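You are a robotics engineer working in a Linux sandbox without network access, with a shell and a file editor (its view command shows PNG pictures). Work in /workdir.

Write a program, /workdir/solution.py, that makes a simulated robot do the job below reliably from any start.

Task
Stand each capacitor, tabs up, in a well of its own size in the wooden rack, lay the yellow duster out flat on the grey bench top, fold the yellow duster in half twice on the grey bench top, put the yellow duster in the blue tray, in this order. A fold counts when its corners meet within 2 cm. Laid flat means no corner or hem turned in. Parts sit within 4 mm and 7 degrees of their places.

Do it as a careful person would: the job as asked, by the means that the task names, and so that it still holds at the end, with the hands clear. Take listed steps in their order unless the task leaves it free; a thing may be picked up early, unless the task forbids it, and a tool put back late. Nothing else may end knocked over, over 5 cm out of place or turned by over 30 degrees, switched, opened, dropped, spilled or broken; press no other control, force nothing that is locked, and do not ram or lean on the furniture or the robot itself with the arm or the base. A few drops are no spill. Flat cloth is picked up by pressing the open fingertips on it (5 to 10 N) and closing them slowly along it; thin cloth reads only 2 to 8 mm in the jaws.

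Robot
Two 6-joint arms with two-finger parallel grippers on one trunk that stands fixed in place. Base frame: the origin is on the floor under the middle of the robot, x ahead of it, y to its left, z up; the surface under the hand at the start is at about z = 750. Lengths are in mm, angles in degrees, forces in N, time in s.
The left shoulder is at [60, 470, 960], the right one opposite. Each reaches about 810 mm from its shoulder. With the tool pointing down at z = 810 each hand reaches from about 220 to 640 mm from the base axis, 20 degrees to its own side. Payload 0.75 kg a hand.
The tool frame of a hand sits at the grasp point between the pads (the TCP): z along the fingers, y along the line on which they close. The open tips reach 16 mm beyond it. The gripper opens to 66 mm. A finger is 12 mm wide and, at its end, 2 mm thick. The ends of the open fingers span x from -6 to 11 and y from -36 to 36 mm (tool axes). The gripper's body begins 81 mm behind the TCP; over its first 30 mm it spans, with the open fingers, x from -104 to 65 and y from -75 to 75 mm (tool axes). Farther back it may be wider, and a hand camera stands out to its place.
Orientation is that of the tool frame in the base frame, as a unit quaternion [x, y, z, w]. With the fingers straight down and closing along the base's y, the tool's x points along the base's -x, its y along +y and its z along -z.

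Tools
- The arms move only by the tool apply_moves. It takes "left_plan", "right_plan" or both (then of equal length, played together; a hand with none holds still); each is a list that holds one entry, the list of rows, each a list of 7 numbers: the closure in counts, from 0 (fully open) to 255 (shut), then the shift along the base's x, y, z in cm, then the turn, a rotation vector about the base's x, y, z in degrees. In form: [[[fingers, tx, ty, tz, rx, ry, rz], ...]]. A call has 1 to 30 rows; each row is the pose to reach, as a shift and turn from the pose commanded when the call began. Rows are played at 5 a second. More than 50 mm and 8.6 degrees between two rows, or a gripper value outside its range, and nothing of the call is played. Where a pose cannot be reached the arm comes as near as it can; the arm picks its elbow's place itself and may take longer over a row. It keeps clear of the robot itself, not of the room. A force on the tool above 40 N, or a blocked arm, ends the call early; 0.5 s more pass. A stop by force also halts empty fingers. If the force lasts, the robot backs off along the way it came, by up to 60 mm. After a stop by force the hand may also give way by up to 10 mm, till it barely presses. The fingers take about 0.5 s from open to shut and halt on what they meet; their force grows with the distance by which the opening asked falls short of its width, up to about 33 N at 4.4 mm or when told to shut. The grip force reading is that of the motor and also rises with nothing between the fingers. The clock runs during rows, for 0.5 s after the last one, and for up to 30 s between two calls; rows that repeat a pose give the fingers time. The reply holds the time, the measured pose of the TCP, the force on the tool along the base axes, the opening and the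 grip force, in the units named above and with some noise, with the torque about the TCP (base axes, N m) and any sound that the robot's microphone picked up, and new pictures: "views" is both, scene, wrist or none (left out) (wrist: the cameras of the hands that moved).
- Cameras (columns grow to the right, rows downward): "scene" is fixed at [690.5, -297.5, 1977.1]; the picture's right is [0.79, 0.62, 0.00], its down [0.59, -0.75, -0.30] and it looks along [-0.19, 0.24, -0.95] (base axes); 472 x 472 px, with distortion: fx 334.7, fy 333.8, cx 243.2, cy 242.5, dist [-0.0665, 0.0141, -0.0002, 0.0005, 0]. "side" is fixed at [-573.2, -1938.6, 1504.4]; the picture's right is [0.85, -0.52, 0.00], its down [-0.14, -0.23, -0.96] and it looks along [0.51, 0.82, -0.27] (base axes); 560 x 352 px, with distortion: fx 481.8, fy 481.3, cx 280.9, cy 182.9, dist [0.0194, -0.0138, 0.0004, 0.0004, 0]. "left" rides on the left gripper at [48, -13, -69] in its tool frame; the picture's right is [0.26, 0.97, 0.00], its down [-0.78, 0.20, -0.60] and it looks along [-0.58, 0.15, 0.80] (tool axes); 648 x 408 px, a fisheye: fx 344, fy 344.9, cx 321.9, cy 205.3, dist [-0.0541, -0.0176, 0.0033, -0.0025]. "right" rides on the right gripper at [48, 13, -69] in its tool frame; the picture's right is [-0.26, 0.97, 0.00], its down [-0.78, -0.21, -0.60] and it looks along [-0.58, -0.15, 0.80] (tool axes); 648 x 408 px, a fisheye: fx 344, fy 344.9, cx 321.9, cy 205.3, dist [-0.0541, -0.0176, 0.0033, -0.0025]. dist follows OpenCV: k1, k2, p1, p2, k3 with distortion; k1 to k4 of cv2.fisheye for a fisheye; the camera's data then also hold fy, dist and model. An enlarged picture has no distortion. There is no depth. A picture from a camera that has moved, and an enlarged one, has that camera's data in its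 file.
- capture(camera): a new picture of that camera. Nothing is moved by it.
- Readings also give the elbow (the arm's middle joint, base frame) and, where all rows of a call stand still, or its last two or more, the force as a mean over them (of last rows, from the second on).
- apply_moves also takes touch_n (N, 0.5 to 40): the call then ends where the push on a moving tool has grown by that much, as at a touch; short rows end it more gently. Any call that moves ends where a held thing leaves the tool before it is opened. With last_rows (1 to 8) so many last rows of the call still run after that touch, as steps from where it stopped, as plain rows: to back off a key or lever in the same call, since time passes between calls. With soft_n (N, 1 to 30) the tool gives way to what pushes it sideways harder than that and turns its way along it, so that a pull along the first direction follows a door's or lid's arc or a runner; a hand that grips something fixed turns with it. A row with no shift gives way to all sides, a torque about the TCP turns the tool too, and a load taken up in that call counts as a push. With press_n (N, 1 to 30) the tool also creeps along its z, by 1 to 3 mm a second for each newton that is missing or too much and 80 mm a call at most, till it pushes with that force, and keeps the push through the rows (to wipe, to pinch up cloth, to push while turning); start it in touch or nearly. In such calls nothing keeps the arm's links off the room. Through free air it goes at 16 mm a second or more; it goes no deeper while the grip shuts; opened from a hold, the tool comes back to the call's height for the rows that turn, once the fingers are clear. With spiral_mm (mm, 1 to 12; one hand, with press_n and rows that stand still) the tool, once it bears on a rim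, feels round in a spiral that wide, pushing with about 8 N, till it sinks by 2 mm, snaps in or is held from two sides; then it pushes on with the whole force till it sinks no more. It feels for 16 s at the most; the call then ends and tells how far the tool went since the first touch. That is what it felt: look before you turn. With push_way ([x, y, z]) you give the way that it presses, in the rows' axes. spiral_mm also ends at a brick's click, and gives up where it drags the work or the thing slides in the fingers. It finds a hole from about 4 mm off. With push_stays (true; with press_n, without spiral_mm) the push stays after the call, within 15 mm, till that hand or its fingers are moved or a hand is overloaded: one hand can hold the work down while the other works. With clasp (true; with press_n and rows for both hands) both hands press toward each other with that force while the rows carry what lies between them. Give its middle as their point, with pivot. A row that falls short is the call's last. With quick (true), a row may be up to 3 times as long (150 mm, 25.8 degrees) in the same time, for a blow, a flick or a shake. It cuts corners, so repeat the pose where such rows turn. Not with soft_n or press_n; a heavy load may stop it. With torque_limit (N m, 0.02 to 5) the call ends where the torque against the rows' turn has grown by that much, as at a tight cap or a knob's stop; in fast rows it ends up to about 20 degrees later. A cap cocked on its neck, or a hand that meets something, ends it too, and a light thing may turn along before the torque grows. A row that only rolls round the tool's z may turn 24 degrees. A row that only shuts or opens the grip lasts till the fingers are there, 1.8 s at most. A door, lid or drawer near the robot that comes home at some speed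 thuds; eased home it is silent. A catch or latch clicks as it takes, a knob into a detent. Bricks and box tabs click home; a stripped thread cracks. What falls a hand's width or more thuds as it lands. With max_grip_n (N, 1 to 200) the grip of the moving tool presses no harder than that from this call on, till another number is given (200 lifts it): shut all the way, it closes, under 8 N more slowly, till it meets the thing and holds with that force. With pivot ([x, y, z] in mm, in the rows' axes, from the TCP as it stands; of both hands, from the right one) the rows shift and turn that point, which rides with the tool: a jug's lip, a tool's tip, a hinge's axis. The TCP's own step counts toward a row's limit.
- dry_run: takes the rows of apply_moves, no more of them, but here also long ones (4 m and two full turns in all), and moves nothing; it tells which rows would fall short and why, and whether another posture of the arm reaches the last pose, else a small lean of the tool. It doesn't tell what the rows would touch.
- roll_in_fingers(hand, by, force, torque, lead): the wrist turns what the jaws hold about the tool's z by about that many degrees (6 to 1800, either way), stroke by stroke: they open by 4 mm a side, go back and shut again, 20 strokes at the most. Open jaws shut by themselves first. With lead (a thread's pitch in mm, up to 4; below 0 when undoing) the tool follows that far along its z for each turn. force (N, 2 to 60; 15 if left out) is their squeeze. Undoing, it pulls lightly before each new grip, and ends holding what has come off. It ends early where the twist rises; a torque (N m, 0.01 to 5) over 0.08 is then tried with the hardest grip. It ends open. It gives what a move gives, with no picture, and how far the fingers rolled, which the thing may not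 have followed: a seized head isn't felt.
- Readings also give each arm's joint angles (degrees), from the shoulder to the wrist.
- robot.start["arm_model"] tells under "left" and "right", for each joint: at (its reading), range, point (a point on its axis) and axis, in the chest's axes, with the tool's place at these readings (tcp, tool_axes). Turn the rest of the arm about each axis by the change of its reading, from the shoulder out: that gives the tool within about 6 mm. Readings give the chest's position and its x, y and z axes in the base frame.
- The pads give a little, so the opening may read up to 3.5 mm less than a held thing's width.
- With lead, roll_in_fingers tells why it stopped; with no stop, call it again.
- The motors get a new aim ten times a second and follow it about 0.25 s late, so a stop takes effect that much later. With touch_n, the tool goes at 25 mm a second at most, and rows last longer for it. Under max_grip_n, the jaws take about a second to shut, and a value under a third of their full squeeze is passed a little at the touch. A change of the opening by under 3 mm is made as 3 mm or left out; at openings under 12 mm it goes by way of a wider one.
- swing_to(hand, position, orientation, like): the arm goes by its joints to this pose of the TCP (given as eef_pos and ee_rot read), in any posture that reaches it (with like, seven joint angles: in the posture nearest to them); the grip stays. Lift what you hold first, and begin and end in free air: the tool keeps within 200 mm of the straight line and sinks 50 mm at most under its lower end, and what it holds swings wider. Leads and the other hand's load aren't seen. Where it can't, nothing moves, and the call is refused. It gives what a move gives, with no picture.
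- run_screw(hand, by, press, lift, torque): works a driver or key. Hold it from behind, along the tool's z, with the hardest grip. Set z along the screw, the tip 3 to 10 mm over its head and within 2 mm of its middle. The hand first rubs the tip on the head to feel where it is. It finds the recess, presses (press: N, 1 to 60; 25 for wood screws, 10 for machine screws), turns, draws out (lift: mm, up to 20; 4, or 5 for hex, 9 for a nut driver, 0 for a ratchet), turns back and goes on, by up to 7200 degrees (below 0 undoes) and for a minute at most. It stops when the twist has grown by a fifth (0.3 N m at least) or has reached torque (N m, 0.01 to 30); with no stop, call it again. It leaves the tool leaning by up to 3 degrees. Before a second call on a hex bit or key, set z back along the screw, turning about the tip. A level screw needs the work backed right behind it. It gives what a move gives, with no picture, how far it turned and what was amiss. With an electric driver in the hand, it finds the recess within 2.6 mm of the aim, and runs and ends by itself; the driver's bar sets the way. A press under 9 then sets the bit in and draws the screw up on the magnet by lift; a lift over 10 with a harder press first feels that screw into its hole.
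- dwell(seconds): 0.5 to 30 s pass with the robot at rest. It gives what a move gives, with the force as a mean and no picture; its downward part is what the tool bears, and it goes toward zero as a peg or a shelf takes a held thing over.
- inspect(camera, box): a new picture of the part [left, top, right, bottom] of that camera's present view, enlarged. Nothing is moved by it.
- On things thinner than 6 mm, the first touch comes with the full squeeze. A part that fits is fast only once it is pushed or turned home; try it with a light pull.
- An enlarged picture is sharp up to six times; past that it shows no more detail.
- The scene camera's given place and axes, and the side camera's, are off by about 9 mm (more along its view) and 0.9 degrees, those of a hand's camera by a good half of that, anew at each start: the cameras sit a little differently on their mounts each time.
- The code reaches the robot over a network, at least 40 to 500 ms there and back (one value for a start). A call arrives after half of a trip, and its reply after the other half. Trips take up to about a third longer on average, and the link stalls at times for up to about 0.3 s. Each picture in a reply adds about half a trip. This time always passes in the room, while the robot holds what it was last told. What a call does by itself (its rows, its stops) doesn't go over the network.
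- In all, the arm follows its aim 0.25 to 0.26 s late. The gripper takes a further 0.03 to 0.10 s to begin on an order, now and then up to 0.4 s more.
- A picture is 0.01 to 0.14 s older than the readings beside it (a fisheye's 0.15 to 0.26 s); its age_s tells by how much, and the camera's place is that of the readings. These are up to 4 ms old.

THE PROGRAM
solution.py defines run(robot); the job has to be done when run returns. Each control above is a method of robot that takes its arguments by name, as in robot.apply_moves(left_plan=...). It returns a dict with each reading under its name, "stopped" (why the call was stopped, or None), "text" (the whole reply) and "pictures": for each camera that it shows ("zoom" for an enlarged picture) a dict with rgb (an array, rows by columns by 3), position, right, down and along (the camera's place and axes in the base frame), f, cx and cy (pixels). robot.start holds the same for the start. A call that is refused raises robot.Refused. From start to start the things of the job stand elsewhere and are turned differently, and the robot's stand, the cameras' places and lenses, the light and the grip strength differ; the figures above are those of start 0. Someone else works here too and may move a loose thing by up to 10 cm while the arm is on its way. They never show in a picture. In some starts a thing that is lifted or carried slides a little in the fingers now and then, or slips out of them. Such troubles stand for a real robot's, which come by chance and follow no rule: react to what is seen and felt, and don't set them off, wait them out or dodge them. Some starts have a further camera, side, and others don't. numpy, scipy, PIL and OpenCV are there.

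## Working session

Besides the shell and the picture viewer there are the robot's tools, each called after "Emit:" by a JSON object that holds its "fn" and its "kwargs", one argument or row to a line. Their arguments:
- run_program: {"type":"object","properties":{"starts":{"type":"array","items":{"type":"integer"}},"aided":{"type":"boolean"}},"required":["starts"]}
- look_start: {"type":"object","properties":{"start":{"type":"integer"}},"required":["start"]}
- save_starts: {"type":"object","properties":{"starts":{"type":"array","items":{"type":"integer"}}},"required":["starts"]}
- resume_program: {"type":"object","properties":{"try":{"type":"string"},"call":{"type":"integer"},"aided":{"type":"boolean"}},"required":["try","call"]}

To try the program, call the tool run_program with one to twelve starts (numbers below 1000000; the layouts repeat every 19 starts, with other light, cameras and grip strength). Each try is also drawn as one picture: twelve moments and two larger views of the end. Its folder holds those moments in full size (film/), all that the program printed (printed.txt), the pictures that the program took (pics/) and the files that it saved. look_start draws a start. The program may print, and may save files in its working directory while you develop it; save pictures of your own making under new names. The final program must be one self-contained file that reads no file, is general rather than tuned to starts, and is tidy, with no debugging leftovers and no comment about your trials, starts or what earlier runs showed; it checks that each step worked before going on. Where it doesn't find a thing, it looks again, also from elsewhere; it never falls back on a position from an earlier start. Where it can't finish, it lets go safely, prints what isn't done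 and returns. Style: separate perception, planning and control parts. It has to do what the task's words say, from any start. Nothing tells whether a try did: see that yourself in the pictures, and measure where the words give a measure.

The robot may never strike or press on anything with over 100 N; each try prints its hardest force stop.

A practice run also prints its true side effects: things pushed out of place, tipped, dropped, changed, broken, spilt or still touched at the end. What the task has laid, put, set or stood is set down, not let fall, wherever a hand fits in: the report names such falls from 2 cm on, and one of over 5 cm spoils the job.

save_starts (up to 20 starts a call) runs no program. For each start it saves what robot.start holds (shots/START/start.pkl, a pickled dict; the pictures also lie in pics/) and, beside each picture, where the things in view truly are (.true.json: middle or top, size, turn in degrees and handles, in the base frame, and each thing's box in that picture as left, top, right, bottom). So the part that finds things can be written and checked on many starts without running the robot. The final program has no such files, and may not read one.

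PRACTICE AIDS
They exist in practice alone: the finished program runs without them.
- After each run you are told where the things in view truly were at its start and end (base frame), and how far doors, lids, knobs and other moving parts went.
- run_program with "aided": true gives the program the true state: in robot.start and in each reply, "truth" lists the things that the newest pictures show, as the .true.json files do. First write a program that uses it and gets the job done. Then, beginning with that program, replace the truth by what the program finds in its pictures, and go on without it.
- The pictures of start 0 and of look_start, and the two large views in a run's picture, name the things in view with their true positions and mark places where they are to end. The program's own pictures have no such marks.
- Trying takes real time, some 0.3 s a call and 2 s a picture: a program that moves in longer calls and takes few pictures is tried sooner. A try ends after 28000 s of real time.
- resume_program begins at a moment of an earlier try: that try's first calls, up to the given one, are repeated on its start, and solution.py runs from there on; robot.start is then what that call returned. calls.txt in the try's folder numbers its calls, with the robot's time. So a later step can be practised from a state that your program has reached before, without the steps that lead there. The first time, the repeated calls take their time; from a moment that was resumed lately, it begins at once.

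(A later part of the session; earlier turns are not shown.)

```bash
cd /workdir && ls && wc -l src/*.py && cat src/a_head.py src/b_geometry.py
```

```text
an1.py
an10.py
an11.py
an12.py
an13.py
an14.py
an15.py
an16.py
an17.py
an18.py
an19.py
an2.py
an20.py
an21.py
an22.py
an23.py
an24.py
an25.py
an26.py
an27.py
an28.py
an29.py
an3.py
an30.py
an31.py
an32.py
an33.py
an34.py
an35.py
an36.py
an37.py
an38.py
an39.py
an4.py
an40.py
an41.py
an42.py
an43.py
an44.py
an45.py
an46.py
an5.py
an6.py
an60.py
an62.py
an7.py
an70.py
an71.py
an72.py
an73.py
an74.py
an75.py
an76.py
an77.py
an8.py
an80.py
an9.py
build.py
cal.pkl
cal_0.pkl
cal_12.pkl
dev_c1.py
dev_caps.py
dev_common.py
dev_ctl.py
dev_d1.py
dev_k0.py
dev_k1.py
dev_k10.py
dev_k11.py
dev_k12.py
dev_k13.py
dev_k14.py
dev_k15.py
dev_k16.py
dev_k17.py
dev_k18.py
dev_k19.py
dev_k2.py
dev_k20.py
dev_k21.py
dev_k22.py
dev_k23.py
dev_k3.py
dev_k4.py
dev_k5.py
dev_k6.py
dev_k7.py
dev_k8.py
dev_k9.py
dev_m0.py
dev_m1.py
dev_m10.py
dev_m2.py
dev_m3.py
dev_m4.py
dev_m5.py
dev_m6.py
dev_m7.py
dev_m8.py
dev_m9.py
dev_n1.py
dev_p1.py
dev_p2.py
dev_q0.py
dev_q1.py
dev_q2.py
dev_q3.py
dev_q4.py
dev_q5.py
dev_survey.py
e1.py
ed.py
geo.py
lg.sh
lib.py
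mont.py
off.py
pics
rooms.pkl
runs
sheet.py
shots
solution.py
src
start0
ticket
undef.py
v
    57 src/a_head.py
   295 src/b_geometry.py
   307 src/c_perception.py
   257 src/d_capacitors.py
   257 src/e_duster.py
    92 src/f_calibration.py
   336 src/g_planning.py
   391 src/gb_duster_plans.py
   287 src/h_control.py
   116 src/j_survey.py
   203 src/k_racking.py
   309 src/l_spreading.py
   117 src/m_folding.py
    28 src/z_run.py
  3052 total
"""Rack the capacitors, lay the duster out flat, fold it twice and put it in the tray.

Parts of this file: geometry, perception, calibration, planning, control, and the job itself.
Lengths are in mm. Angles are in radians unless a name or a comment says degrees. Poses are 4 x 4 matrices.
"""
import copy
import itertools
from dataclasses import dataclass, field, replace

import cv2
import numpy as np
from scipy import ndimage
from scipy.optimize import least_squares
from scipy.spatial import cKDTree
from scipy.spatial.transform import Rotation

BENCH_Z = 750.0
BENCH_SIZE = np.array([680.0, 1040.0])
WALL_GAP = 15.0                              # between the bench's left edge and the wall
RACK_SIZE = np.array([230.0, 130.0, 28.0])
RACK_TOP_Z = BENCH_Z + RACK_SIZE[2]
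LABEL_SIZE, LABEL_Y = (26.0, 9.0), -55.6     # the coloured mark before each pair of wells
WELL_DEPTH = 20.0
WELL_PLAY = 0.3                              # a well's radius less that of its capacitor
TRAY_SIZE = np.array([280.0, 230.0, 30.0])
TRAY_FLOOR_Z = BENCH_Z + 4.0
CARD_SIZE = np.array([193.0, 420.0, 265.0])  # the instruction card, which stands like a tent
CARD_RIDGE = 135.0                           # behind its front foot
DUSTER_SIZE = np.array([392.0, 294.0])
CHECK, STRIPE = 48.7, 8.0                    # the duster's pattern: each check has a stripe along two of its sides
CLOTH_Z = BENCH_Z + 1.5
TAB_HEIGHT = 9.0
TIP_REACH = 16.0                             # of the fingertips beyond the TCP
FULL_OPENING = 66.0
PAD = np.array([2.0, 0.0, 8.0])              # where the fingers bear on a rigid thing, in the tool frame
TIP = np.array([2.0, 0.0, TIP_REACH])        # between the fingers' ends, in the tool frame
AHEAD, RIGHTWARD, UP = np.diag([1.0, -1.0, 1.0])


@dataclass(frozen=True)
class Kind:
    """A size of capacitor, and the place of its two wells along the rack."""
    name: str
    radius: float
    height: float
    lid: float                               # radius of the dark disc that bears the tabs
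    well_x: float


KINDS = (Kind('blue', 12.5, 55.0, 10.2, -87.5), Kind('white', 15.0, 62.0, 12.7, -33.5),
         Kind('silver', 17.5, 70.0, 15.2, 24.5), Kind('black', 20.0, 76.7, 20.0, 86.5))
WELLS = tuple((kind, np.array([kind.well_x, y, 0.0])) for kind in KINDS for y in (35.5, -22.5))


class Trouble(Exception):
    """A step could not be done."""


# ======================================================================================================
# Geometry
# ======================================================================================================

def unit(vector):
    vector = np.asarray(vector, float)
    return vector / (np.linalg.norm(vector, axis=-1, keepdims=True) + 1e-12)


def turn(rotation_vector):
    return cv2.Rodrigues(np.asarray(rotation_vector, float))[0]


def turn_vector(matrix):
    return Rotation.from_matrix(matrix).as_rotvec()


def nearest_turn(matrix):
    u, _, vt = np.linalg.svd(np.asarray(matrix, float))
    return u @ vt


def make_pose(position=(0, 0, 0), axes=np.eye(3)):
    pose = np.eye(4)
    pose[:3, :3], pose[:3, 3] = axes, position
    return pose


def small_pose(change):
    """The pose of a shift (mm) and a rotation vector (degrees)."""
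    return make_pose(change[:3], turn(np.radians(change[3:6])))


def pose_change(pose):
    return np.r_[pose[:3, 3], np.degrees(turn_vector(pose[:3, :3]))]


def level_pose(x, y, z, yaw):
    return make_pose((x, y, z), turn((0, 0, yaw)))


def yaw_of(pose):
    return np.arctan2(pose[1, 0], pose[0, 0])


def inverse(pose):
    return make_pose(-pose[:3, :3].T @ pose[:3, 3], pose[:3, :3].T)


def carry(pose, points):
    return np.asarray(points, float) @ pose[:3, :3].T + pose[:3, 3]


def shifted(pose, shift):
    return make_pose(pose[:3, 3] + shift, pose[:3, :3])


def lifted(pose, height):
    return shifted(pose, height * UP)


def at_level(pose, z):
    return lifted(pose, z - pose[2, 3])


def blend(first, second, share):
    swing = turn_vector(second[:3, :3] @ first[:3, :3].T)
    return make_pose(first[:3, 3] + share * (second[:3, 3] - first[:3, 3]), turn(share * swing) @ first[:3, :3])


def tool_axes(yaw=0.0, lean=0.0, roll=0.0):
    """Fingers down with the camera facing `yaw`, the tips swung forward by `lean` and to the left by `roll` (degrees)."""
    yaw, lean, roll = np.radians([yaw, lean, roll])
    return turn((0, 0, yaw)) @ turn((0, -lean, 0)) @ turn((roll, 0, 0)) @ np.diag([-1.0, 1.0, -1.0])


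def heading(angle):
    return np.stack([np.cos(angle), np.sin(angle), np.zeros_like(angle)], -1)


def bearing(vector):
    return np.arctan2(vector[1], vector[0])


def wrapped(angle, period=2 * np.pi):
    return (angle + period / 2) % period - period / 2


def at_height(points, z):
    points = np.asarray(points, float)
    return np.concatenate([points[..., :2], np.broadcast_to(z, points.shape[:-1])[..., None]], -1)


def flat_distance(first, second):
    return np.linalg.norm(np.asarray(first)[..., :2] - np.asarray(second)[..., :2], axis=-1)


def crossing(origins, rays):
    """The point nearest to several rays, and by how much the worst one misses it."""
    across = np.eye(3) - rays[:, :, None] * rays[:, None]
    point = np.linalg.solve(across.sum(0) + 1e-9 * np.eye(3), np.einsum('nij,nj->i', across, origins))
    return point, np.linalg.norm(np.einsum('nij,nj->ni', across, point - origins), axis=1).max()


def box_corners(size):
    """The four corners of a rectangle about the origin, anticlockwise."""
    return np.array([[1, 1, 0], [-1, 1, 0], [-1, -1, 0], [1, -1, 0]]) * np.r_[size[:2], 0] / 2


def outside(gaps):
    """Signed distance from a solid, given the distances past each of its perpendicular faces."""
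    return np.linalg.norm(np.maximum(gaps, 0), axis=-1) + np.minimum(gaps.max(-1), 0)


class View:
    """A picture and the camera that took it; `pose` has the picture's right, down and along as its axes."""

    def __init__(self, picture):
        self.rgb = np.asarray(picture['rgb'], np.float32)
        axes = nearest_turn(np.array([picture['right'], picture['down'], picture['along']]).T)
        self.pose = make_pose(picture['position'], axes)
        self.focal = np.array([picture['f'], picture.get('fy', picture['f'])])
        self.centre = np.array([picture['cx'], picture['cy']])
        self.model = picture.get('model')
        self.dist = np.asarray(picture.get('dist', ()), float)
        self.size = np.array(self.rgb.shape[1::-1])

    @property
    def position(self):
        return self.pose[:3, 3]

    def placed(self, pose):
        view = copy.copy(self)
        view.pose = pose
        return view

    def _distort(self, local):
        k = self.dist
        if self.model == 'fisheye':
            radius = np.hypot(local[..., 0], local[..., 1]) + 1e-9
            angle = np.arctan2(radius, local[..., 2])
            a2 = np.minimum(angle, 1.25) ** 2
            return local[..., :2] * (angle * (1 + a2 * (k[0] + a2 * (k[1] + a2 * (k[2] + a2 * k[3])))) / radius)[..., None]
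        flat = local[..., :2] / np.maximum(local[..., 2:], 1e-3)
        if self.model is None:
            return flat
        x, y = flat[..., 0], flat[..., 1]
        r2 = np.minimum(x * x + y * y, 2.0)
        gain = 1 + r2 * (k[0] + r2 * (k[1] + r2 * k[4]))
        return np.stack([x * gain + 2 * k[2] * x * y + k[3] * (r2 + 2 * x * x),
                         y * gain + k[2] * (r2 + 2 * y * y) + 2 * k[3] * x * y], -1)

    def project(self, points):
        local = (np.asarray(points, float) - self.position) @ self.pose[:3, :3]
        return self._distort(local) * self.focal + self.centre

    def rays(self, pixels):
        wanted = (np.asarray(pixels, float) - self.centre) / self.focal
        guess = wanted.copy()
        for _ in range(12):
            if self.model == 'fisheye':
                angle = np.linalg.norm(guess, axis=-1, keepdims=True) + 1e-9
                local = np.concatenate([guess / angle * np.sin(angle), np.cos(angle)], -1)
            else:
                local = at_height(guess, 1.0)
            guess = guess + wanted - self._distort(local)
        return unit(local) @ self.pose[:3, :3].T

    def on_level(self, pixels, z):
        rays = self.rays(pixels)
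        return self.position + rays * ((z - self.position[2]) / np.minimum(rays[..., 2], -1e-3))[..., None]

    def shows(self, points, margin=2):
        pixels = self.project(points)
        return np.all((pixels >= margin) & (pixels <= self.size - 1 - margin), -1)

    def sample(self, points, image=None):
        """The image's values at a two-dimensional array of points; zero outside of the picture."""
        pixels = np.clip(self.project(points), -9, 9999).astype(np.float32)
        image = self.rgb if image is None else np.asarray(image, np.float32)
        return cv2.remap(image, pixels[..., 0], pixels[..., 1], cv2.INTER_LINEAR)

    def covered_by(self, points):
        """Mask of the picture's part within the outline of these points."""
        mask = np.zeros(self.rgb.shape[:2], np.uint8)
        pixels = np.clip(self.project(points), -5000, 5000).reshape(-1, 2)
        cv2.fillConvexPoly(mask, cv2.convexHull(np.round(pixels).astype(np.int32)), 1)
        return mask > 0

    def box_round(self, points, least=40):
        """A square part of the picture that holds these points, as far as it can."""
        pixels = np.clip(self.project(points).reshape(-1, 2), 0, self.size)
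        half = np.clip(np.ptp(pixels, axis=0).max() / 2, least, self.size.min() / 2 - 1)
        middle = np.clip((pixels.min(0) + pixels.max(0)) / 2, half, self.size - half)
        return [int(value) for value in np.r_[middle - half, middle + half]]


class Grid:
    """A level raster of points; columns run along its own x and rows along its own y."""

    def __init__(self, pose, size, step):
        self.pose, self.step = pose, step
        self.half = np.round(np.asarray(size[:2], float) / 2 / step)
        x, y = np.meshgrid(*(np.arange(-half, half + 1) * step for half in self.half))
        self.local = np.stack([x, y, np.zeros_like(x)], -1)
        self.points = carry(pose, self.local)

    def point(self, cells):
        return carry(self.pose, at_height((np.asarray(cells, float) - self.half) * self.step, 0.0))

    def cell(self, points):
        return carry(inverse(self.pose), points)[..., :2] / self.step + self.half


class Chain:
    """The six moving joints of an arm, as the robot describes them."""
    JOINTS = [0, 1, 3, 4, 5, 6]

    def __init__(self, model, chest):
        self.zero = np.radians(np.array(model['at'])[self.JOINTS])
        self.limits = np.radians(np.array(model['range'])[self.JOINTS])
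        self.points = np.array(model['point'])[self.JOINTS] + chest
        self.axes = unit(np.array(model['axis'])[self.JOINTS])
        self.tool = make_pose(np.array(model['tcp']) + chest, nearest_turn(np.array(model['tool_axes']).T))
        self.shoulder = self.points[1]

    def forward(self, joints):
        """The tool's pose, the Jacobian and a point on each joint's axis."""
        pose, axes, points = np.eye(4), np.empty((6, 3)), np.empty((6, 3))
        for i in range(6):
            axes[i], points[i] = pose[:3, :3] @ self.axes[i], carry(pose, self.points[i])
            swing = turn(self.axes[i] * (joints[i] - self.zero[i]))
            pose = pose @ make_pose(self.points[i] - swing @ self.points[i], swing)
        pose = pose @ self.tool
        return pose, np.vstack([np.cross(axes, pose[:3, 3] - points).T, axes.T]), points

    def pose(self, joints):
        return self.forward(joints)[0]

    def weight_torques(self, joints):
        """Roughly what each joint bears of the arm's own weight (N m)."""
        _, jacobian, points = self.forward(joints)
        links = ((1, 1.3, (points[1] + points[2]) / 2), (2, 1.2, (points[2] + points[4]) / 2),
                 (3, 0.6, points[4]), (4, 1.0, points[5]))
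        torques = np.zeros(6)
        for last, mass, middle in links:
            moments = np.cross((middle - points[:last + 1]) / 1000, -9.81 * mass * UP)
            torques[:last + 1] += np.sum(moments * jacobian[3:, :last + 1].T, 1)
        return torques

    def backward(self, pose, seed):
        """The joints near `seed` that give this pose, or None."""
        joints = np.array(seed, float)
        for _ in range(40):
            reached, jacobian, _ = self.forward(joints)
            miss = np.r_[pose[:3, 3] - reached[:3, 3], 200 * turn_vector(pose[:3, :3] @ reached[:3, :3].T)]
            if np.abs(miss).max() < 0.02:
                return joints
            jacobian[3:] *= 200
            step = np.linalg.solve(jacobian.T @ jacobian + 4 * np.eye(6), jacobian.T @ miss)
            joints += step * min(1.0, 0.4 / np.abs(step).max())
        return None

    def direct(self, pose):
        """The joints for this pose with the elbow up and the wrist bent down, or None; limits aren't checked."""
        wrist = carry(pose @ inverse(self.tool), self.points[4])
        upper, fore = self.points[2] - self.shoulder, self.points[4] - self.points[2]
        lengths = np.linalg.norm(upper), np.linalg.norm(fore), np.linalg.norm(wrist - self.shoulder)
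        if not 60 < lengths[2] < lengths[0] + lengths[1] - 1:
            return None

        def slopes(a, b, reach):
            rise = np.arcsin(reach[2] / np.linalg.norm(reach))
            c = np.linalg.norm(reach)
            return rise + np.arccos((a * a + c * c - b * b) / (2 * a * c)), np.arccos((a * a + b * b - c * c) / (2 * a * b))

        was, now = self.points[4] - self.shoulder, wrist - self.shoulder
        (raised_was, bend_was), (raised, bend) = slopes(*lengths[:2], was), slopes(*lengths[:2], now)
        joints = self.zero.copy()
        joints[:3] += [wrapped(bearing(now) - bearing(was)) * self.axes[0, 2], raised_was - raised, bend_was - bend]
        joints[3:] = 0.0
        straight, jacobian, _ = self.forward(joints)
        roll, pitch, spin = jacobian[3:, 3:].T
        frame = np.array([roll, pitch, np.cross(roll, pitch)]).T
        wanted = nearest_turn(frame.T @ pose[:3, :3] @ straight[:3, :3].T @ frame)
        bent = np.arccos(np.clip(wanted[0, 0], -1, 1))
        joints[3:] = (np.arctan2(wanted[1, 0], -wanted[2, 0]), bent,
                      np.arctan2(wanted[0, 1], wanted[0, 2]) * np.sign(roll @ spin))
        return self.backward(pose, joints)

    def margin(self, joints):
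        """How far the nearest joint is from its limit."""
        return min(np.min(joints - self.limits[:, 0]), np.min(self.limits[:, 1] - joints))
```

```bash
cd /workdir && cat src/m_folding.py src/z_run.py
```

```text
# ======================================================================================================
# The job: folding the duster, and putting it away
# ======================================================================================================

FOLDED_Z = CLOTH_Z + 7.0
RIDGE_SLACK = 18.0                           # the width that a ridge takes up; at twice as much it topples


def aim_as_planned(rig, room, plan, lies_right):
    """Sees that the duster lies right and takes the hands over their places, anew if it is moved meanwhile."""
    for _ in range(4):
        footprint = look_afresh(rig, room)
        if not lies_right(footprint):
            raise Trouble('its outline is not as it should be')
        touches = plan(room, rig.arms, footprint)
        if aim(rig, touches, footprint):
            return touches, footprint
    raise Trouble('the hands do not see the duster where it should be')


def aim_inside_edge(rig, room, touch, depth):
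    """The touch, moved to this depth inside the edge that the hand's camera sees below it."""
    return moved_ahead(room, replace(touch, point=edge_near(rig.look(touch.arm), touch.point, touch.way)), depth)


def fold_away(rig, room):
    """Lifts the duster by the middles of its long edges, and lays the halves down together, away from the robot."""
    touches, _ = aim_as_planned(rig, room, first_fold_touches, lies_flat)
    rise, lay = first_fold_routes(room, touches)
    pinch_up(rig, touches, 9)
    carry_duster(rig, rise, 110)
    carry_duster(rig, lay, 110)
    release(rig, *rig.arms)


def raise_ridge(rig, room):
    """Closes the pressed fingers part way at both ends of the second fold's line; gives the open edge's width before that."""
    touches, footprint = aim_as_planned(rig, room, second_fold_touches, lies_halved)
    press_on(rig, touches, (8, 6))
    closing = RIDGE_SLACK * np.array([0.2, 0.4, 0.6, 0.8, 1, 1, 1])
    slide_along(rig, touches, [1] * len(closing), (8, 6), [touch.opening for touch in touches] - closing[:, None])
    lift_off(rig, *rig.arms)
    return footprint.near_width()


def grip_ridge(rig, room, width):
    """Shuts the fingers on both ends of the ridge, once the outline shows that the lower layer has risen with it."""
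    for _ in range(5):
        footprint = look_afresh(rig, room)
        slack = width - footprint.near_width()
        if slack < 0.6 * RIDGE_SLACK:
            drag(rig, squeezing_touches(room, rig.arms, footprint, RIDGE_SLACK - slack + 14))
            continue
        crease, edge = second_fold_touches(room, rig.arms, footprint)
        hover(rig, [crease, edge])
        touches = crease, aim_inside_edge(rig, room, edge, 7.0)
        rig.move({touch.arm: [touch.pose(20), touch.pose(4.5)] for touch in touches}, speed=60, free=False)
        rig.grip({arm: 0.0 for arm in rig.arms}, 6)
        if all(holds_cloth(arm) for arm in rig.arms):
            return touches
        release(rig, *rig.arms)
    raise Trouble('the fingers do not get hold of both its layers')


def fold_rightward(rig, room):
    """Lifts the halved duster by the line that halves it again, and lays it down toward the tray.

    Fingers that shut on two flat layers may take up only the upper one, so they shut on a ridge that runs through both.
    """
    touches = grip_ridge(rig, room, raise_ridge(rig, room))
    rise, lay = second_fold_routes(room, touches)
    carry_duster(rig, {touch.arm: [touch.pose(18)] for touch in touches}, 30)
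    carry_duster(rig, rise, 110)
    carry_duster(rig, lay, 100)
    release(rig, *rig.arms)


def draw_into_tray(rig, room):
    """Draws the folded duster into the tray; if it slips from the fingers on the way, it is gripped again."""
    arm, footprint = rig.right, look_afresh(rig, room, FOLDED_Z)
    if not lies_quartered(footprint):
        raise Trouble('its outline is not as it should be')
    for _ in range(4):
        try:
            touch = crease_touch(room, arm, footprint)
            hover(rig, [touch])
            touch = aim_inside_edge(rig, room, touch, 8.0)
            route, end = tray_route(room, touch)
            pinch_up(rig, [touch], 10)
            carry_duster(rig, {arm: route}, 110)
            open_pleats(rig, [end])
        except Trouble as trouble:
            if holds_cloth(arm):
                raise
            print(f'Gripping the folded duster again: {trouble}.')
            release(rig, arm)
        footprint = look_afresh(rig, room, FOLDED_Z + TRAY_FLOOR_Z - BENCH_Z)
        if not lies_quartered(footprint, 10):
            raise Trouble('it has come unfolded')
        if room.in_tray(footprint.points, margin=4).all():
            return
    raise Trouble('it does not come to lie in the tray')


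def fold_and_stow(rig, room):
    """Lays the duster out, folds it twice and puts it in the tray; if it comes out wrong, all that is done anew."""
    for _ in range(6):
        lay_out_flat(rig, room)
        try:
            fold_away(rig, room)
            fold_rightward(rig, room)
            return draw_into_tray(rig, room)
        except Trouble as trouble:
            print(f'Laying the duster out anew: {trouble}.')
    raise Trouble('the duster does not fold neatly')


# ======================================================================================================
# The whole job
# ======================================================================================================

def let_go_safely(rig, room):
    """Sets down what the hands hold, and takes them clear."""
    try:
        put_down(rig, room)
        stand_back(rig)
    except Trouble as trouble:
        print(f'The hands stay where they are: {trouble}.')


def run(robot):
    rig, room = Rig(robot), None
    undone = ['standing the capacitors in their wells', 'laying out, folding and stowing the duster']
    try:
        room, views = survey(rig)
        rack_capacitors(rig, room, views)
        del undone[0]
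        fold_and_stow(rig, room)
        print('The job is done.')
    except Trouble as trouble:
        print(f'Stopping: {trouble}. Not done: {"; ".join(undone)}.')
        if room is not None:
            let_go_safely(rig, room)
```

```bash
cd /workdir && cat src/gb_duster_plans.py
```

```text
# ======================================================================================================
# Planning: handling the duster
# ======================================================================================================

PLEAT_OPENING, PLEAT_TAIL, PLEAT_DEPTH = 44.0, 10.0, 13.0   # of a pinch at a corner: its width, and its distance from the edges
EDGE_SPAN = DUSTER_SIZE[1] - 2 * (PLEAT_TAIL + PLEAT_OPENING) + 6   # between two such pinches on a short edge
OVER_TRAY_Z = BENCH_Z + TRAY_SIZE[2] + 45    # a corner that is held this high does not catch on the tray


def tip_pose(point, axes):
    return make_pose(np.asarray(point, float) - axes @ TIP, axes)


def tilted_axes(yaw, lean, tilt):
    """Axes of a hand whose fingers are swung to its left by `tilt` degrees."""
    return turn(np.radians(tilt) * heading(np.radians(yaw))) @ tool_axes(yaw, lean)


def degrees_of(vector):
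    return float(np.degrees(bearing(vector)))


def hands_gap(first, second, opening=20.0):
    """How near two hands come to each other."""
    points = hand_points(opening)
    return cKDTree(carry(first, points)).query(carry(second, points))[0].min()


def within_reach(model, point, axes):
    """The pose with the fingertips at `point` that is tilted outward from these axes as little as the arm needs, or None."""
    outward = unit(at_height(point - model.chain.shoulder, 0.0))
    for tilt in np.radians(np.arange(0, 76, 3)):
        pose = tip_pose(point, turn(tilt * np.cross(outward, UP)) @ axes)
        if ease_of(model, pose) > 8:
            return pose
    return None


def carrying_pose(room, arm, point, yaw, lean, tilt=0.0):
    """A pose with the fingertips at `point` or, if something is in the way there, above it."""
    axes = tilted_axes(yaw, lean, tilt)
    for rise in np.arange(0.0, 160.0, 4.0):
        pose = within_reach(arm.model, point + rise * UP, axes)
        if pose is not None and room.clearance(pose, 10.0) > 5:
            return pose
    raise Trouble(f'the {arm.side} hand does not get to {np.round(point)}')


def finely(stops, spacing=45.0):
    """Rows of numbers that begin with a point, with more put in so that the points are `spacing` apart at most."""
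    stops = np.array(stops, float)
    rows = [stops[:1]]
    for first, second in zip(stops, stops[1:]):
        rows.append(np.linspace(first, second, int(np.linalg.norm((second - first)[..., :3], axis=-1).max() / spacing) + 2)[1:])
    return np.concatenate(rows)


def single_route(room, arm, stops):
    """Poses through stops of x, y, z of the fingertips, yaw and lean."""
    return [carrying_pose(room, arm, stop[:3], *stop[3:]) for stop in finely(stops)]


def pair_routes(room, arms, stops):
    """Routes for two hands through stops that each hold x, y, z, yaw, lean and perhaps tilt for both; the hands lean apart as needed."""
    routes = {arm: [] for arm in arms}
    for stop in finely(stops):
        across = np.cross(UP, unit(at_height(stop[1, :3] - stop[0, :3], 0.0)))
        for spread in np.radians(np.arange(0, 41, 4)):
            poses = [carrying_pose(room, arm, each[:3], *each[3:]) for arm, each in zip(arms, stop)]
            poses = [within_reach(arm.model, carry(pose, TIP), turn(way * spread * across) @ pose[:3, :3])
                     for arm, pose, way in zip(arms, poses, (-1, 1))]
            if all(pose is not None for pose in poses) and hands_gap(*poses) > 16:
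                break
        else:
            raise Trouble('the hands would meet')
        for arm, pose in zip(arms, poses):
            routes[arm].append(pose)
    return routes


def abreast(x, y, z, lean, yaw=0.0):
    """A stop for the left and the right hand that hold a short edge across `yaw`."""
    left = EDGE_SPAN / 2 * heading(np.radians(yaw + 90))
    return [np.r_[(x, y, z) + way * left, yaw - 12 * way, lean] for way in (1, -1)]


def joint_route(arm, start, end, count=10):
    """Poses from one near the present pose to another, along which the joints turn evenly."""
    joints = [arm.model.joints_for(start, arm.joints), arm.model.joints_for(end)]
    if joints[0] is None or joints[1] is None:
        raise Trouble(f'the {arm.side} arm does not reach {np.round(end[:3, 3])}')
    return [arm.model.tool(each) for each in np.linspace(*joints, count + 1)[1:]]


@dataclass(eq=False)
class Touch:
    """How a hand comes down on the duster; its fingers close across `yaw`, and it slides by `slide` while it presses."""
    arm: object
    point: np.ndarray
    yaw: float
    lean: float = 0.0
    opening: float = PLEAT_OPENING
    slide: np.ndarray = field(default_factory=lambda: np.zeros(3))
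    level: float = CLOTH_Z

    @property
    def way(self):
        return heading(np.radians(self.yaw))

    def pose(self, height=0.0, share=0.0):
        axes = tool_axes(self.yaw, self.lean)
        lower_edge = TIP + (5 * np.clip(self.lean / 10, -1, 1), 0, 0)
        return make_pose(at_height(self.point + share * self.slide, self.level + height) - axes @ lower_edge, axes)

    def hover(self):
        pose = self.pose(20) @ make_pose((0, 0, -40))
        return within_reach(self.arm.model, carry(pose, TIP), pose[:3, :3])

    def possible(self, room, ease):
        return (all(ease_of(self.arm.model, self.pose(15, share)) > ease for share in (0, 1))
                and all(room.clearance(self.pose(0, share), self.opening) > 3 for share in (0, 0.7))
                and self.hover() is not None and room.clearance(self.hover(), self.opening) > 3)


def fitted(room, touch, play=0.0, least=-40.0):
    """The possible touch that is most like this one in its lean and, within `play` degrees, in its yaw; or None."""
    if room.in_tray(touch.point):
        room, touch = room.with_open_tray(), replace(touch, level=CLOTH_Z + TRAY_FLOOR_Z - BENCH_Z)
    ways = itertools.product(np.arange(-play, play + 1, 8.0), np.arange(-84.0, 85.0, 3.0), (9.0, 3.0))
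    for yaw, lean, ease in sorted(ways, key=lambda way: abs(way[0]) + abs(way[1]) - 2 * way[2]):
        changed = replace(touch, yaw=touch.yaw + yaw, lean=touch.lean + lean)
        if least <= changed.lean < 45 and changed.possible(room, ease):
            return changed
    return None


def corner_touch(arm, point, along, inward):
    """A pinch at the corner `point` that closes `along` one edge, with the hand facing out over that edge."""
    middle = point + along * (PLEAT_TAIL + PLEAT_OPENING / 2) + inward * PLEAT_DEPTH
    return Touch(arm, middle, degrees_of(-inward), 20.0)


def square_to(along, toward):
    """The level direction at right angles to `along` that points to the side of `toward`."""
    across = np.cross(UP, along)
    return across * np.sign(across @ toward)


def outward_touch(room, arms, corner, side):
    """A pinch at a corner that closes along one of its sides and faces out over it, by the hand of that end; or None."""
    along = corner.sides[side]
    inward = square_to(along, corner.inward)
    arm = arms[0] if np.cross(along, inward)[2] < 0 else arms[1]
    return fitted(room, corner_touch(arm, corner.point, along, inward), 24, least=-10.0)


def any_touch(room, arms, point, opening, yaws=()):
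    """A pinch at a point by whichever hand gets there best, with one of these yaws if any are given; or None."""
    touches = []
    for arm in arms:
        natural = degrees_of(point - arm.model.chain.shoulder)
        for yaw in yaws or natural + np.array([0, 40, -40, 90, -90]):
            touch = fitted(room, Touch(arm, point, yaw, 5.0, opening))
            if touch is not None:
                touches.append((abs(touch.lean) + 0.15 * abs(np.degrees(wrapped(np.radians(yaw - natural)))), touch))
    return min(touches, key=lambda each: each[0], default=(0, None))[1]


def lane(room):
    """The near end and the middle line of the strip between the tray and the rack on which the duster is handled."""
    right = carry(room.tray, box_corners(TRAY_SIZE))[:, 1].max()
    left = carry(room.rack, box_corners(RACK_SIZE))[:, 1].min()
    near = max(room.bench[0, 3] - BENCH_SIZE[0] / 2, STAND_FRONT + 58)
    return near, min(right + DUSTER_SIZE[1] / 2 + 18, (right + left) / 2)


LOWEST_LEVEL_Z = 925.0                       # a level hand at this height has its camera above the capacitors
HANGING_YAWS = (70.0, 32.0, 78.0, 45.0)      # of the hand that holds the duster up, in degrees inward
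LEVEL_YAWS = (95.0, 122.0, 66.0)             # of the hand that takes its lowest corner


def hanging_pose(room, arm, yaw=HANGING_YAWS[0]):
    """Where a hand holds the duster high enough for the other one to take its lowest corner."""
    return tip_pose((395.0, lane(room)[1] + 25 * (arm.sign - 0.6), 1380.0), tool_axes(-yaw * arm.sign, 85))


def level_hand(arm, point, distance=0.0, yaw=LEVEL_YAWS[0]):
    """A hand that points across the bench from its own side, at a point so far ahead of its TCP."""
    return make_pose(at_height(point, max(point[2], LOWEST_LEVEL_Z)), tool_axes(-yaw * arm.sign, 88)) @ make_pose((0, 0, -distance))


def workable(room, arm, *poses):
    return all(ease_of(arm.model, pose) > 4 and room.clearance(pose) > 4 for pose in poses)


def side_views(room, arm, point):
    """Poses from which a level hand sees `point` from different sides."""
    poses = []
    for yaw in sorted(LEVEL_YAWS):
        ways = itertools.product(np.linspace(yaw, LEVEL_YAWS[0], 6), (175, 150))
        poses += [next((pose for pose in (level_hand(arm, point, far, way) for way, far in ways) if workable(room, arm, pose)), None)]
    poses = [pose for pose in poses if pose is not None]
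    if len(poses) < 2:
        raise Trouble(f'the {arm.side} hand cannot look round the hanging duster')
    return poses


def lowest_grip(room, arm, silhouettes, tip):
    """The width, the place and the yaw of the narrowest way in which a level hand can grip the duster's lowest tip; or None."""
    middle, grips = place_above_tip(silhouettes, tip, max(tip[2] + 19, LOWEST_LEVEL_Z)), []
    for silhouette in silhouettes:
        ends = silhouette.section(middle)
        point = middle + (np.ptp(ends) < 58) * ends.mean() * silhouette.left
        for yaw in np.linspace(abs(degrees_of(middle - silhouette.origin)), LEVEL_YAWS[0], 5):
            if workable(room, arm, level_hand(arm, point, 100, yaw), level_hand(arm, point, -5, yaw)):
                grips.append((np.ptp(ends), point, yaw))
                break
    return min(grips, key=lambda grip: max(grip[0], 28.0) + 0.1 * abs(grip[2] - LEVEL_YAWS[0]), default=None)


def first_touch(room, arms, footprint):
    """How to take up a duster that lies anyhow: at a corner if one shows, else at an outlying part."""
    for corner in footprint.corners():
        along = corner.sides[np.argmax(np.abs(corner.sides[:, 1]))]
        wish = corner_touch(None, corner.point, along, square_to(along, corner.inward))
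        touch = any_touch(room, arms, wish.point + 4 * corner.inward, 40.0, (wish.yaw, wish.yaw - 180))
        if corner.likeness > 0.25 and touch is not None:
            return touch
    points = footprint.points[::97]
    inner = points[footprint.value(footprint.depth(), points) > 14]
    reach = flat_distance(inner, footprint.points.mean(0)) - np.maximum(0.0, inner[:, 0] - 480)
    for point in inner[np.argsort(-reach)][::4]:
        touch = any_touch(room, arms, point, 54.0)
        if touch is not None:
            return touch
    raise Trouble('the duster is out of reach')


def apex_touch(room, arms, footprint, keeper):
    """With the duster laid out from its diagonal: a pinch at one of its two tips; or None.

    It is the tip that a short edge joins to the keeper's corner, or with no keeper the one that lies on top.
    """
    tips = []
    for arm, corner, side in itertools.product(arms, footprint.corners(), (0, 1)):
        way, short, long = at_height(arm.tip - corner.point, 0.0), corner.sides[side], corner.sides[1 - side]
        if corner.likeness > 0.4 and 170 < np.linalg.norm(way) < 305 and unit(way) @ short > 0.93:
            touch = outward_touch(room, arms, corner, side)
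            if touch is not None and touch.arm is not arm:
                tips.append((3 * (arm is keeper) + footprint.follows(corner.point + 55 * short + 150 * long, long), touch))
    return max(tips, key=lambda tip: tip[0], default=(0, None))[1]


def far_corner_touches(room, arms, footprint):
    """Pinches at the two corners of a short edge that lies across, on the far side of the duster; or None."""
    corners = [corner for corner in footprint.corners() if corner.true]
    for left, right in itertools.permutations(corners, 2):
        along = unit(right.point - left.point)
        inward = np.cross(along, UP)
        if (-45 < flat_distance(left.point, right.point) - DUSTER_SIZE[1] < 12 and inward[0] < -0.6
                and min(left.inward @ unit(inward + along), right.inward @ unit(inward - along)) > 0.9):
            touches = [fitted(room, replace(corner_touch(arm, corner.point, way, inward), yaw=degrees_of(-inward) - 12 * arm.sign,
                                            lean=32.0, slide=way * PLEAT_OPENING / 2), 24)
                       for arm, corner, way in zip(arms, (left, right), (along, -along))]
            if all(touches) and hands_gap(*(touch.pose(0, 1) for touch in touches)) > 12:
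                return touches
    return None


def pair_fitted(room, choices, play):
    """The first of several choices of two touches that both hands can make at once."""
    for choice in choices:
        touches = [fitted(room, touch, play) for touch in choice]
        if all(touches) and min(hands_gap(*(touch.pose(0, share) for touch in touches)) for share in (0, 1)) > 12:
            return touches
    raise Trouble('the hands do not get to their places on the duster')


def far_edge_touches(room, arms):
    """Where the pleats on a short edge are set down and opened, as far out as the duster's length needs."""
    near, middle = lane(room)
    return pair_fitted(room, ([Touch(arm, np.array([near + x, middle + arm.sign * (EDGE_SPAN / 2 - 3), CLOTH_Z]), -12.0 * arm.sign, 36.0,
                                     slide=np.array([4, arm.sign * 0.75 * PLEAT_OPENING, 0])) for arm in arms]
                              for x in range(372, 280, -12)), 24)


def smoothing_touches(room, arms, footprint):
    """Strokes near the far corners of the open duster that draw it smooth, and wholly onto the bench."""
    near, middle = lane(room)
    points = footprint.points
    far, aside = np.percentile(points[:, 0], 99), np.median(points[:, 1])
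    shift = np.array([np.clip(near + 12 - np.percentile(points[:, 0], 0.3), 14, 70), np.clip(middle - aside, -30, 30), 0])
    return pair_fitted(room, ([Touch(arm, np.array([far - back, aside + arm.sign * (DUSTER_SIZE[1] / 2 - inset), CLOTH_Z]),
                                     -24.0 * arm.sign, 28.0, 40.0, shift + (0, 12 * arm.sign, 0)) for arm in arms]
                              for back in (30, 50, 75, 100) for inset in (32, 52)), 24)


def first_fold_touches(room, arms, footprint):
    """Pinches at the middles of the long edges."""
    right, left = footprint.halving_points(footprint.frame()[0][:3, 0], (13, 13))
    yaw = degrees_of(left - right)
    return pair_fitted(room, ([Touch(arms[0], left, yaw - 180, 12.0, 47.0), Touch(arms[1], right, yaw, lean, 47.0)]
                              for lean in (12.0, 24.0)), 0)


def second_fold_touches(room, arms, footprint):
    """Touches at the ends of the line that halves the folded duster: at its crease, and at its open edge."""
    far, near = footprint.halving_points(footprint.frame()[0][:3, 1], (17, 12))
    yaw = degrees_of(far - near)
    return pair_fitted(room, ([Touch(arms[0], far, yaw, 3.0, 56.0), Touch(arms[1], near, yaw, lean, 50.0)]
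                              for lean in (22.0, 26.0, 30.0, 34.0)), 0)


def squeezing_touches(room, arms, footprint, distance):
    """Strokes at the sides of the folded duster that push its open edge together by `distance`."""
    pose, size = footprint.frame()
    ways = itertools.product((size[1] / 2 - 25, size[1] / 2 - 45), ((90, 15.0), (90, 24.0), (45, 24.0)))
    return pair_fitted(room, ([Touch(arm, carry(pose, np.array([48 - size[0] / 2, arm.sign * aside, 0.0])),
                                     degrees_of(pose[:3, 0]) - yaw * arm.sign, lean, 56.0, pose[:3, :2] @ (25, -arm.sign * distance / 2))
                               for arm in arms] for aside, (yaw, lean) in ways), 0)


def moved_ahead(room, touch, distance):
    """The same touch so much farther the way it faces."""
    moved = fitted(room, replace(touch, point=touch.point + distance * touch.way))
    if moved is None:
        raise Trouble('the duster lies out of reach')
    return moved


def crease_routes(room, touches, travel, path, slack=0.0):
    """Routes for the hands that hold a crease which is to be laid down in the direction `travel`.

    A stop of the path has x, y and z of the crease's middle, how far each hand's fingers are tilted back, and the share
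    of their lean that the hands keep.
    """
    between = carry(touches[0].pose(), TIP) - carry(touches[1].pose(), TIP)
    along = square_to(travel, between)
    half, swing = (np.linalg.norm(between) - slack) / 2 * along, np.degrees(wrapped(bearing(along) - bearing(between)))
    backs = [-np.sign(heading(np.radians(touch.yaw + 90)) @ travel) for touch in touches]
    stops = [[np.r_[stop[:3] + way * half, touch.yaw + swing, touch.lean * stop[5], back * tilt]
              for touch, way, back, tilt in zip(touches, (1, -1), backs, stop[3:5])] for stop in np.array(path, float)]
    return pair_routes(room, [touch.arm for touch in touches], stops)


FIRST_HANG_X = 258.0
# Ahead of the place where the halves hang: x, z, and the tilt of the fingers. The hems touch down at a low angle.
FIRST_LAY = ((0, 951, 35), (22, 940, 58), (50, 921, 58), (80, 894, 58), (175, 800, 35), (207, 770, 22), (215, 765, 20))
# To the left of the lane's middle: y, z, the tilts of both hands, and the share of their lean.
SECOND_LAY = ((120, 910, 0, 30, 1), (120, 907, 5, 42, 0.45), (120, 905, 10, 55, 0), (105, 875, 10, 58, 0), (65, 840, 5, 58, 0),
              (12, 800, 0, 55, 0), (-22, 774, 0, 50, 0), (-30, 768, 0, 48, 0))


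def first_fold_routes(room, touches):
    """The routes that lift the duster till its halves hang together, and those that lay them down away from the robot."""
    x, y = (touches[0].point[0] + touches[1].point[0]) / 2, lane(room)[1]
    rise = ((x, 790, 0), (x - 10, 860, 0), (x - 60, 950, 0), (FIRST_HANG_X, FIRST_LAY[0][1], 0))
    lay = np.array(FIRST_LAY) + (FIRST_HANG_X, 0, 0)
    return [crease_routes(room, touches, AHEAD, [(x, y, z, tilt, tilt, 1) for x, z, tilt in path]) for path in (rise, lay)]


def second_fold_routes(room, touches):
    """The same for the halved duster, which is laid down toward the tray."""
    x, y, _ = (touches[0].point + touches[1].point) / 2
    lay = [(x, lane(room)[1] + aside, *rest) for aside, *rest in SECOND_LAY]
    rise = [(x, y, 790, 0, 0, 1), (x, y + 5, 830, 0, 5, 1), (x, y + 30, 915, 0, 15, 1), *lay[:3]]
    return [crease_routes(room, touches, RIGHTWARD, path, slack=3.0) for path in (rise, lay[2:])]


def crease_touch(room, arm, footprint):
    """The right hand's pinch on the middle of the folded duster's right edge; closing along it, it takes all layers."""
    pose, _ = footprint.frame()
    point = footprint.chord(pose[:3, 3], pose[:3, 1])[0]
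    touch = fitted(room, Touch(arm, point, degrees_of(pose[:3, 1]), 12.0, 54.0))
    if touch is None:
        raise Trouble('the folded duster is out of reach')
    return touch


def tray_route(room, touch):
    """The way on which the folded duster is drawn by its right edge over the tray's rim, and the touch that sets it down."""
    turned = wrapped(yaw_of(room.tray), np.pi / 2)
    half = np.abs(carry(level_pose(0, 0, 0, yaw_of(room.tray) - turned), TRAY_SIZE / 2))[1]
    tray = level_pose(*room.tray[:2, 3], 0.0, turned)
    way = np.array([(-10, half + 25, 815), (0, half - 25, 815), (0, 30, 790), (0, -60, 772)])
    way = way[min(3, np.sum(way[:, 1] > carry(inverse(tray), touch.point)[1] - 20)):]
    end = replace(touch, point=carry(tray, way[-1]), yaw=np.degrees(turned) + 90, lean=12.0, level=TRAY_FLOOR_Z + 4)
    stops = [np.r_[at_height(touch.point, touch.level + 37) + (10, -20, 0), touch.yaw, 12]]
    return single_route(room.with_open_tray(), touch.arm, stops + [np.r_[carry(tray, stop), end.yaw, end.lean] for stop in way]), end
```

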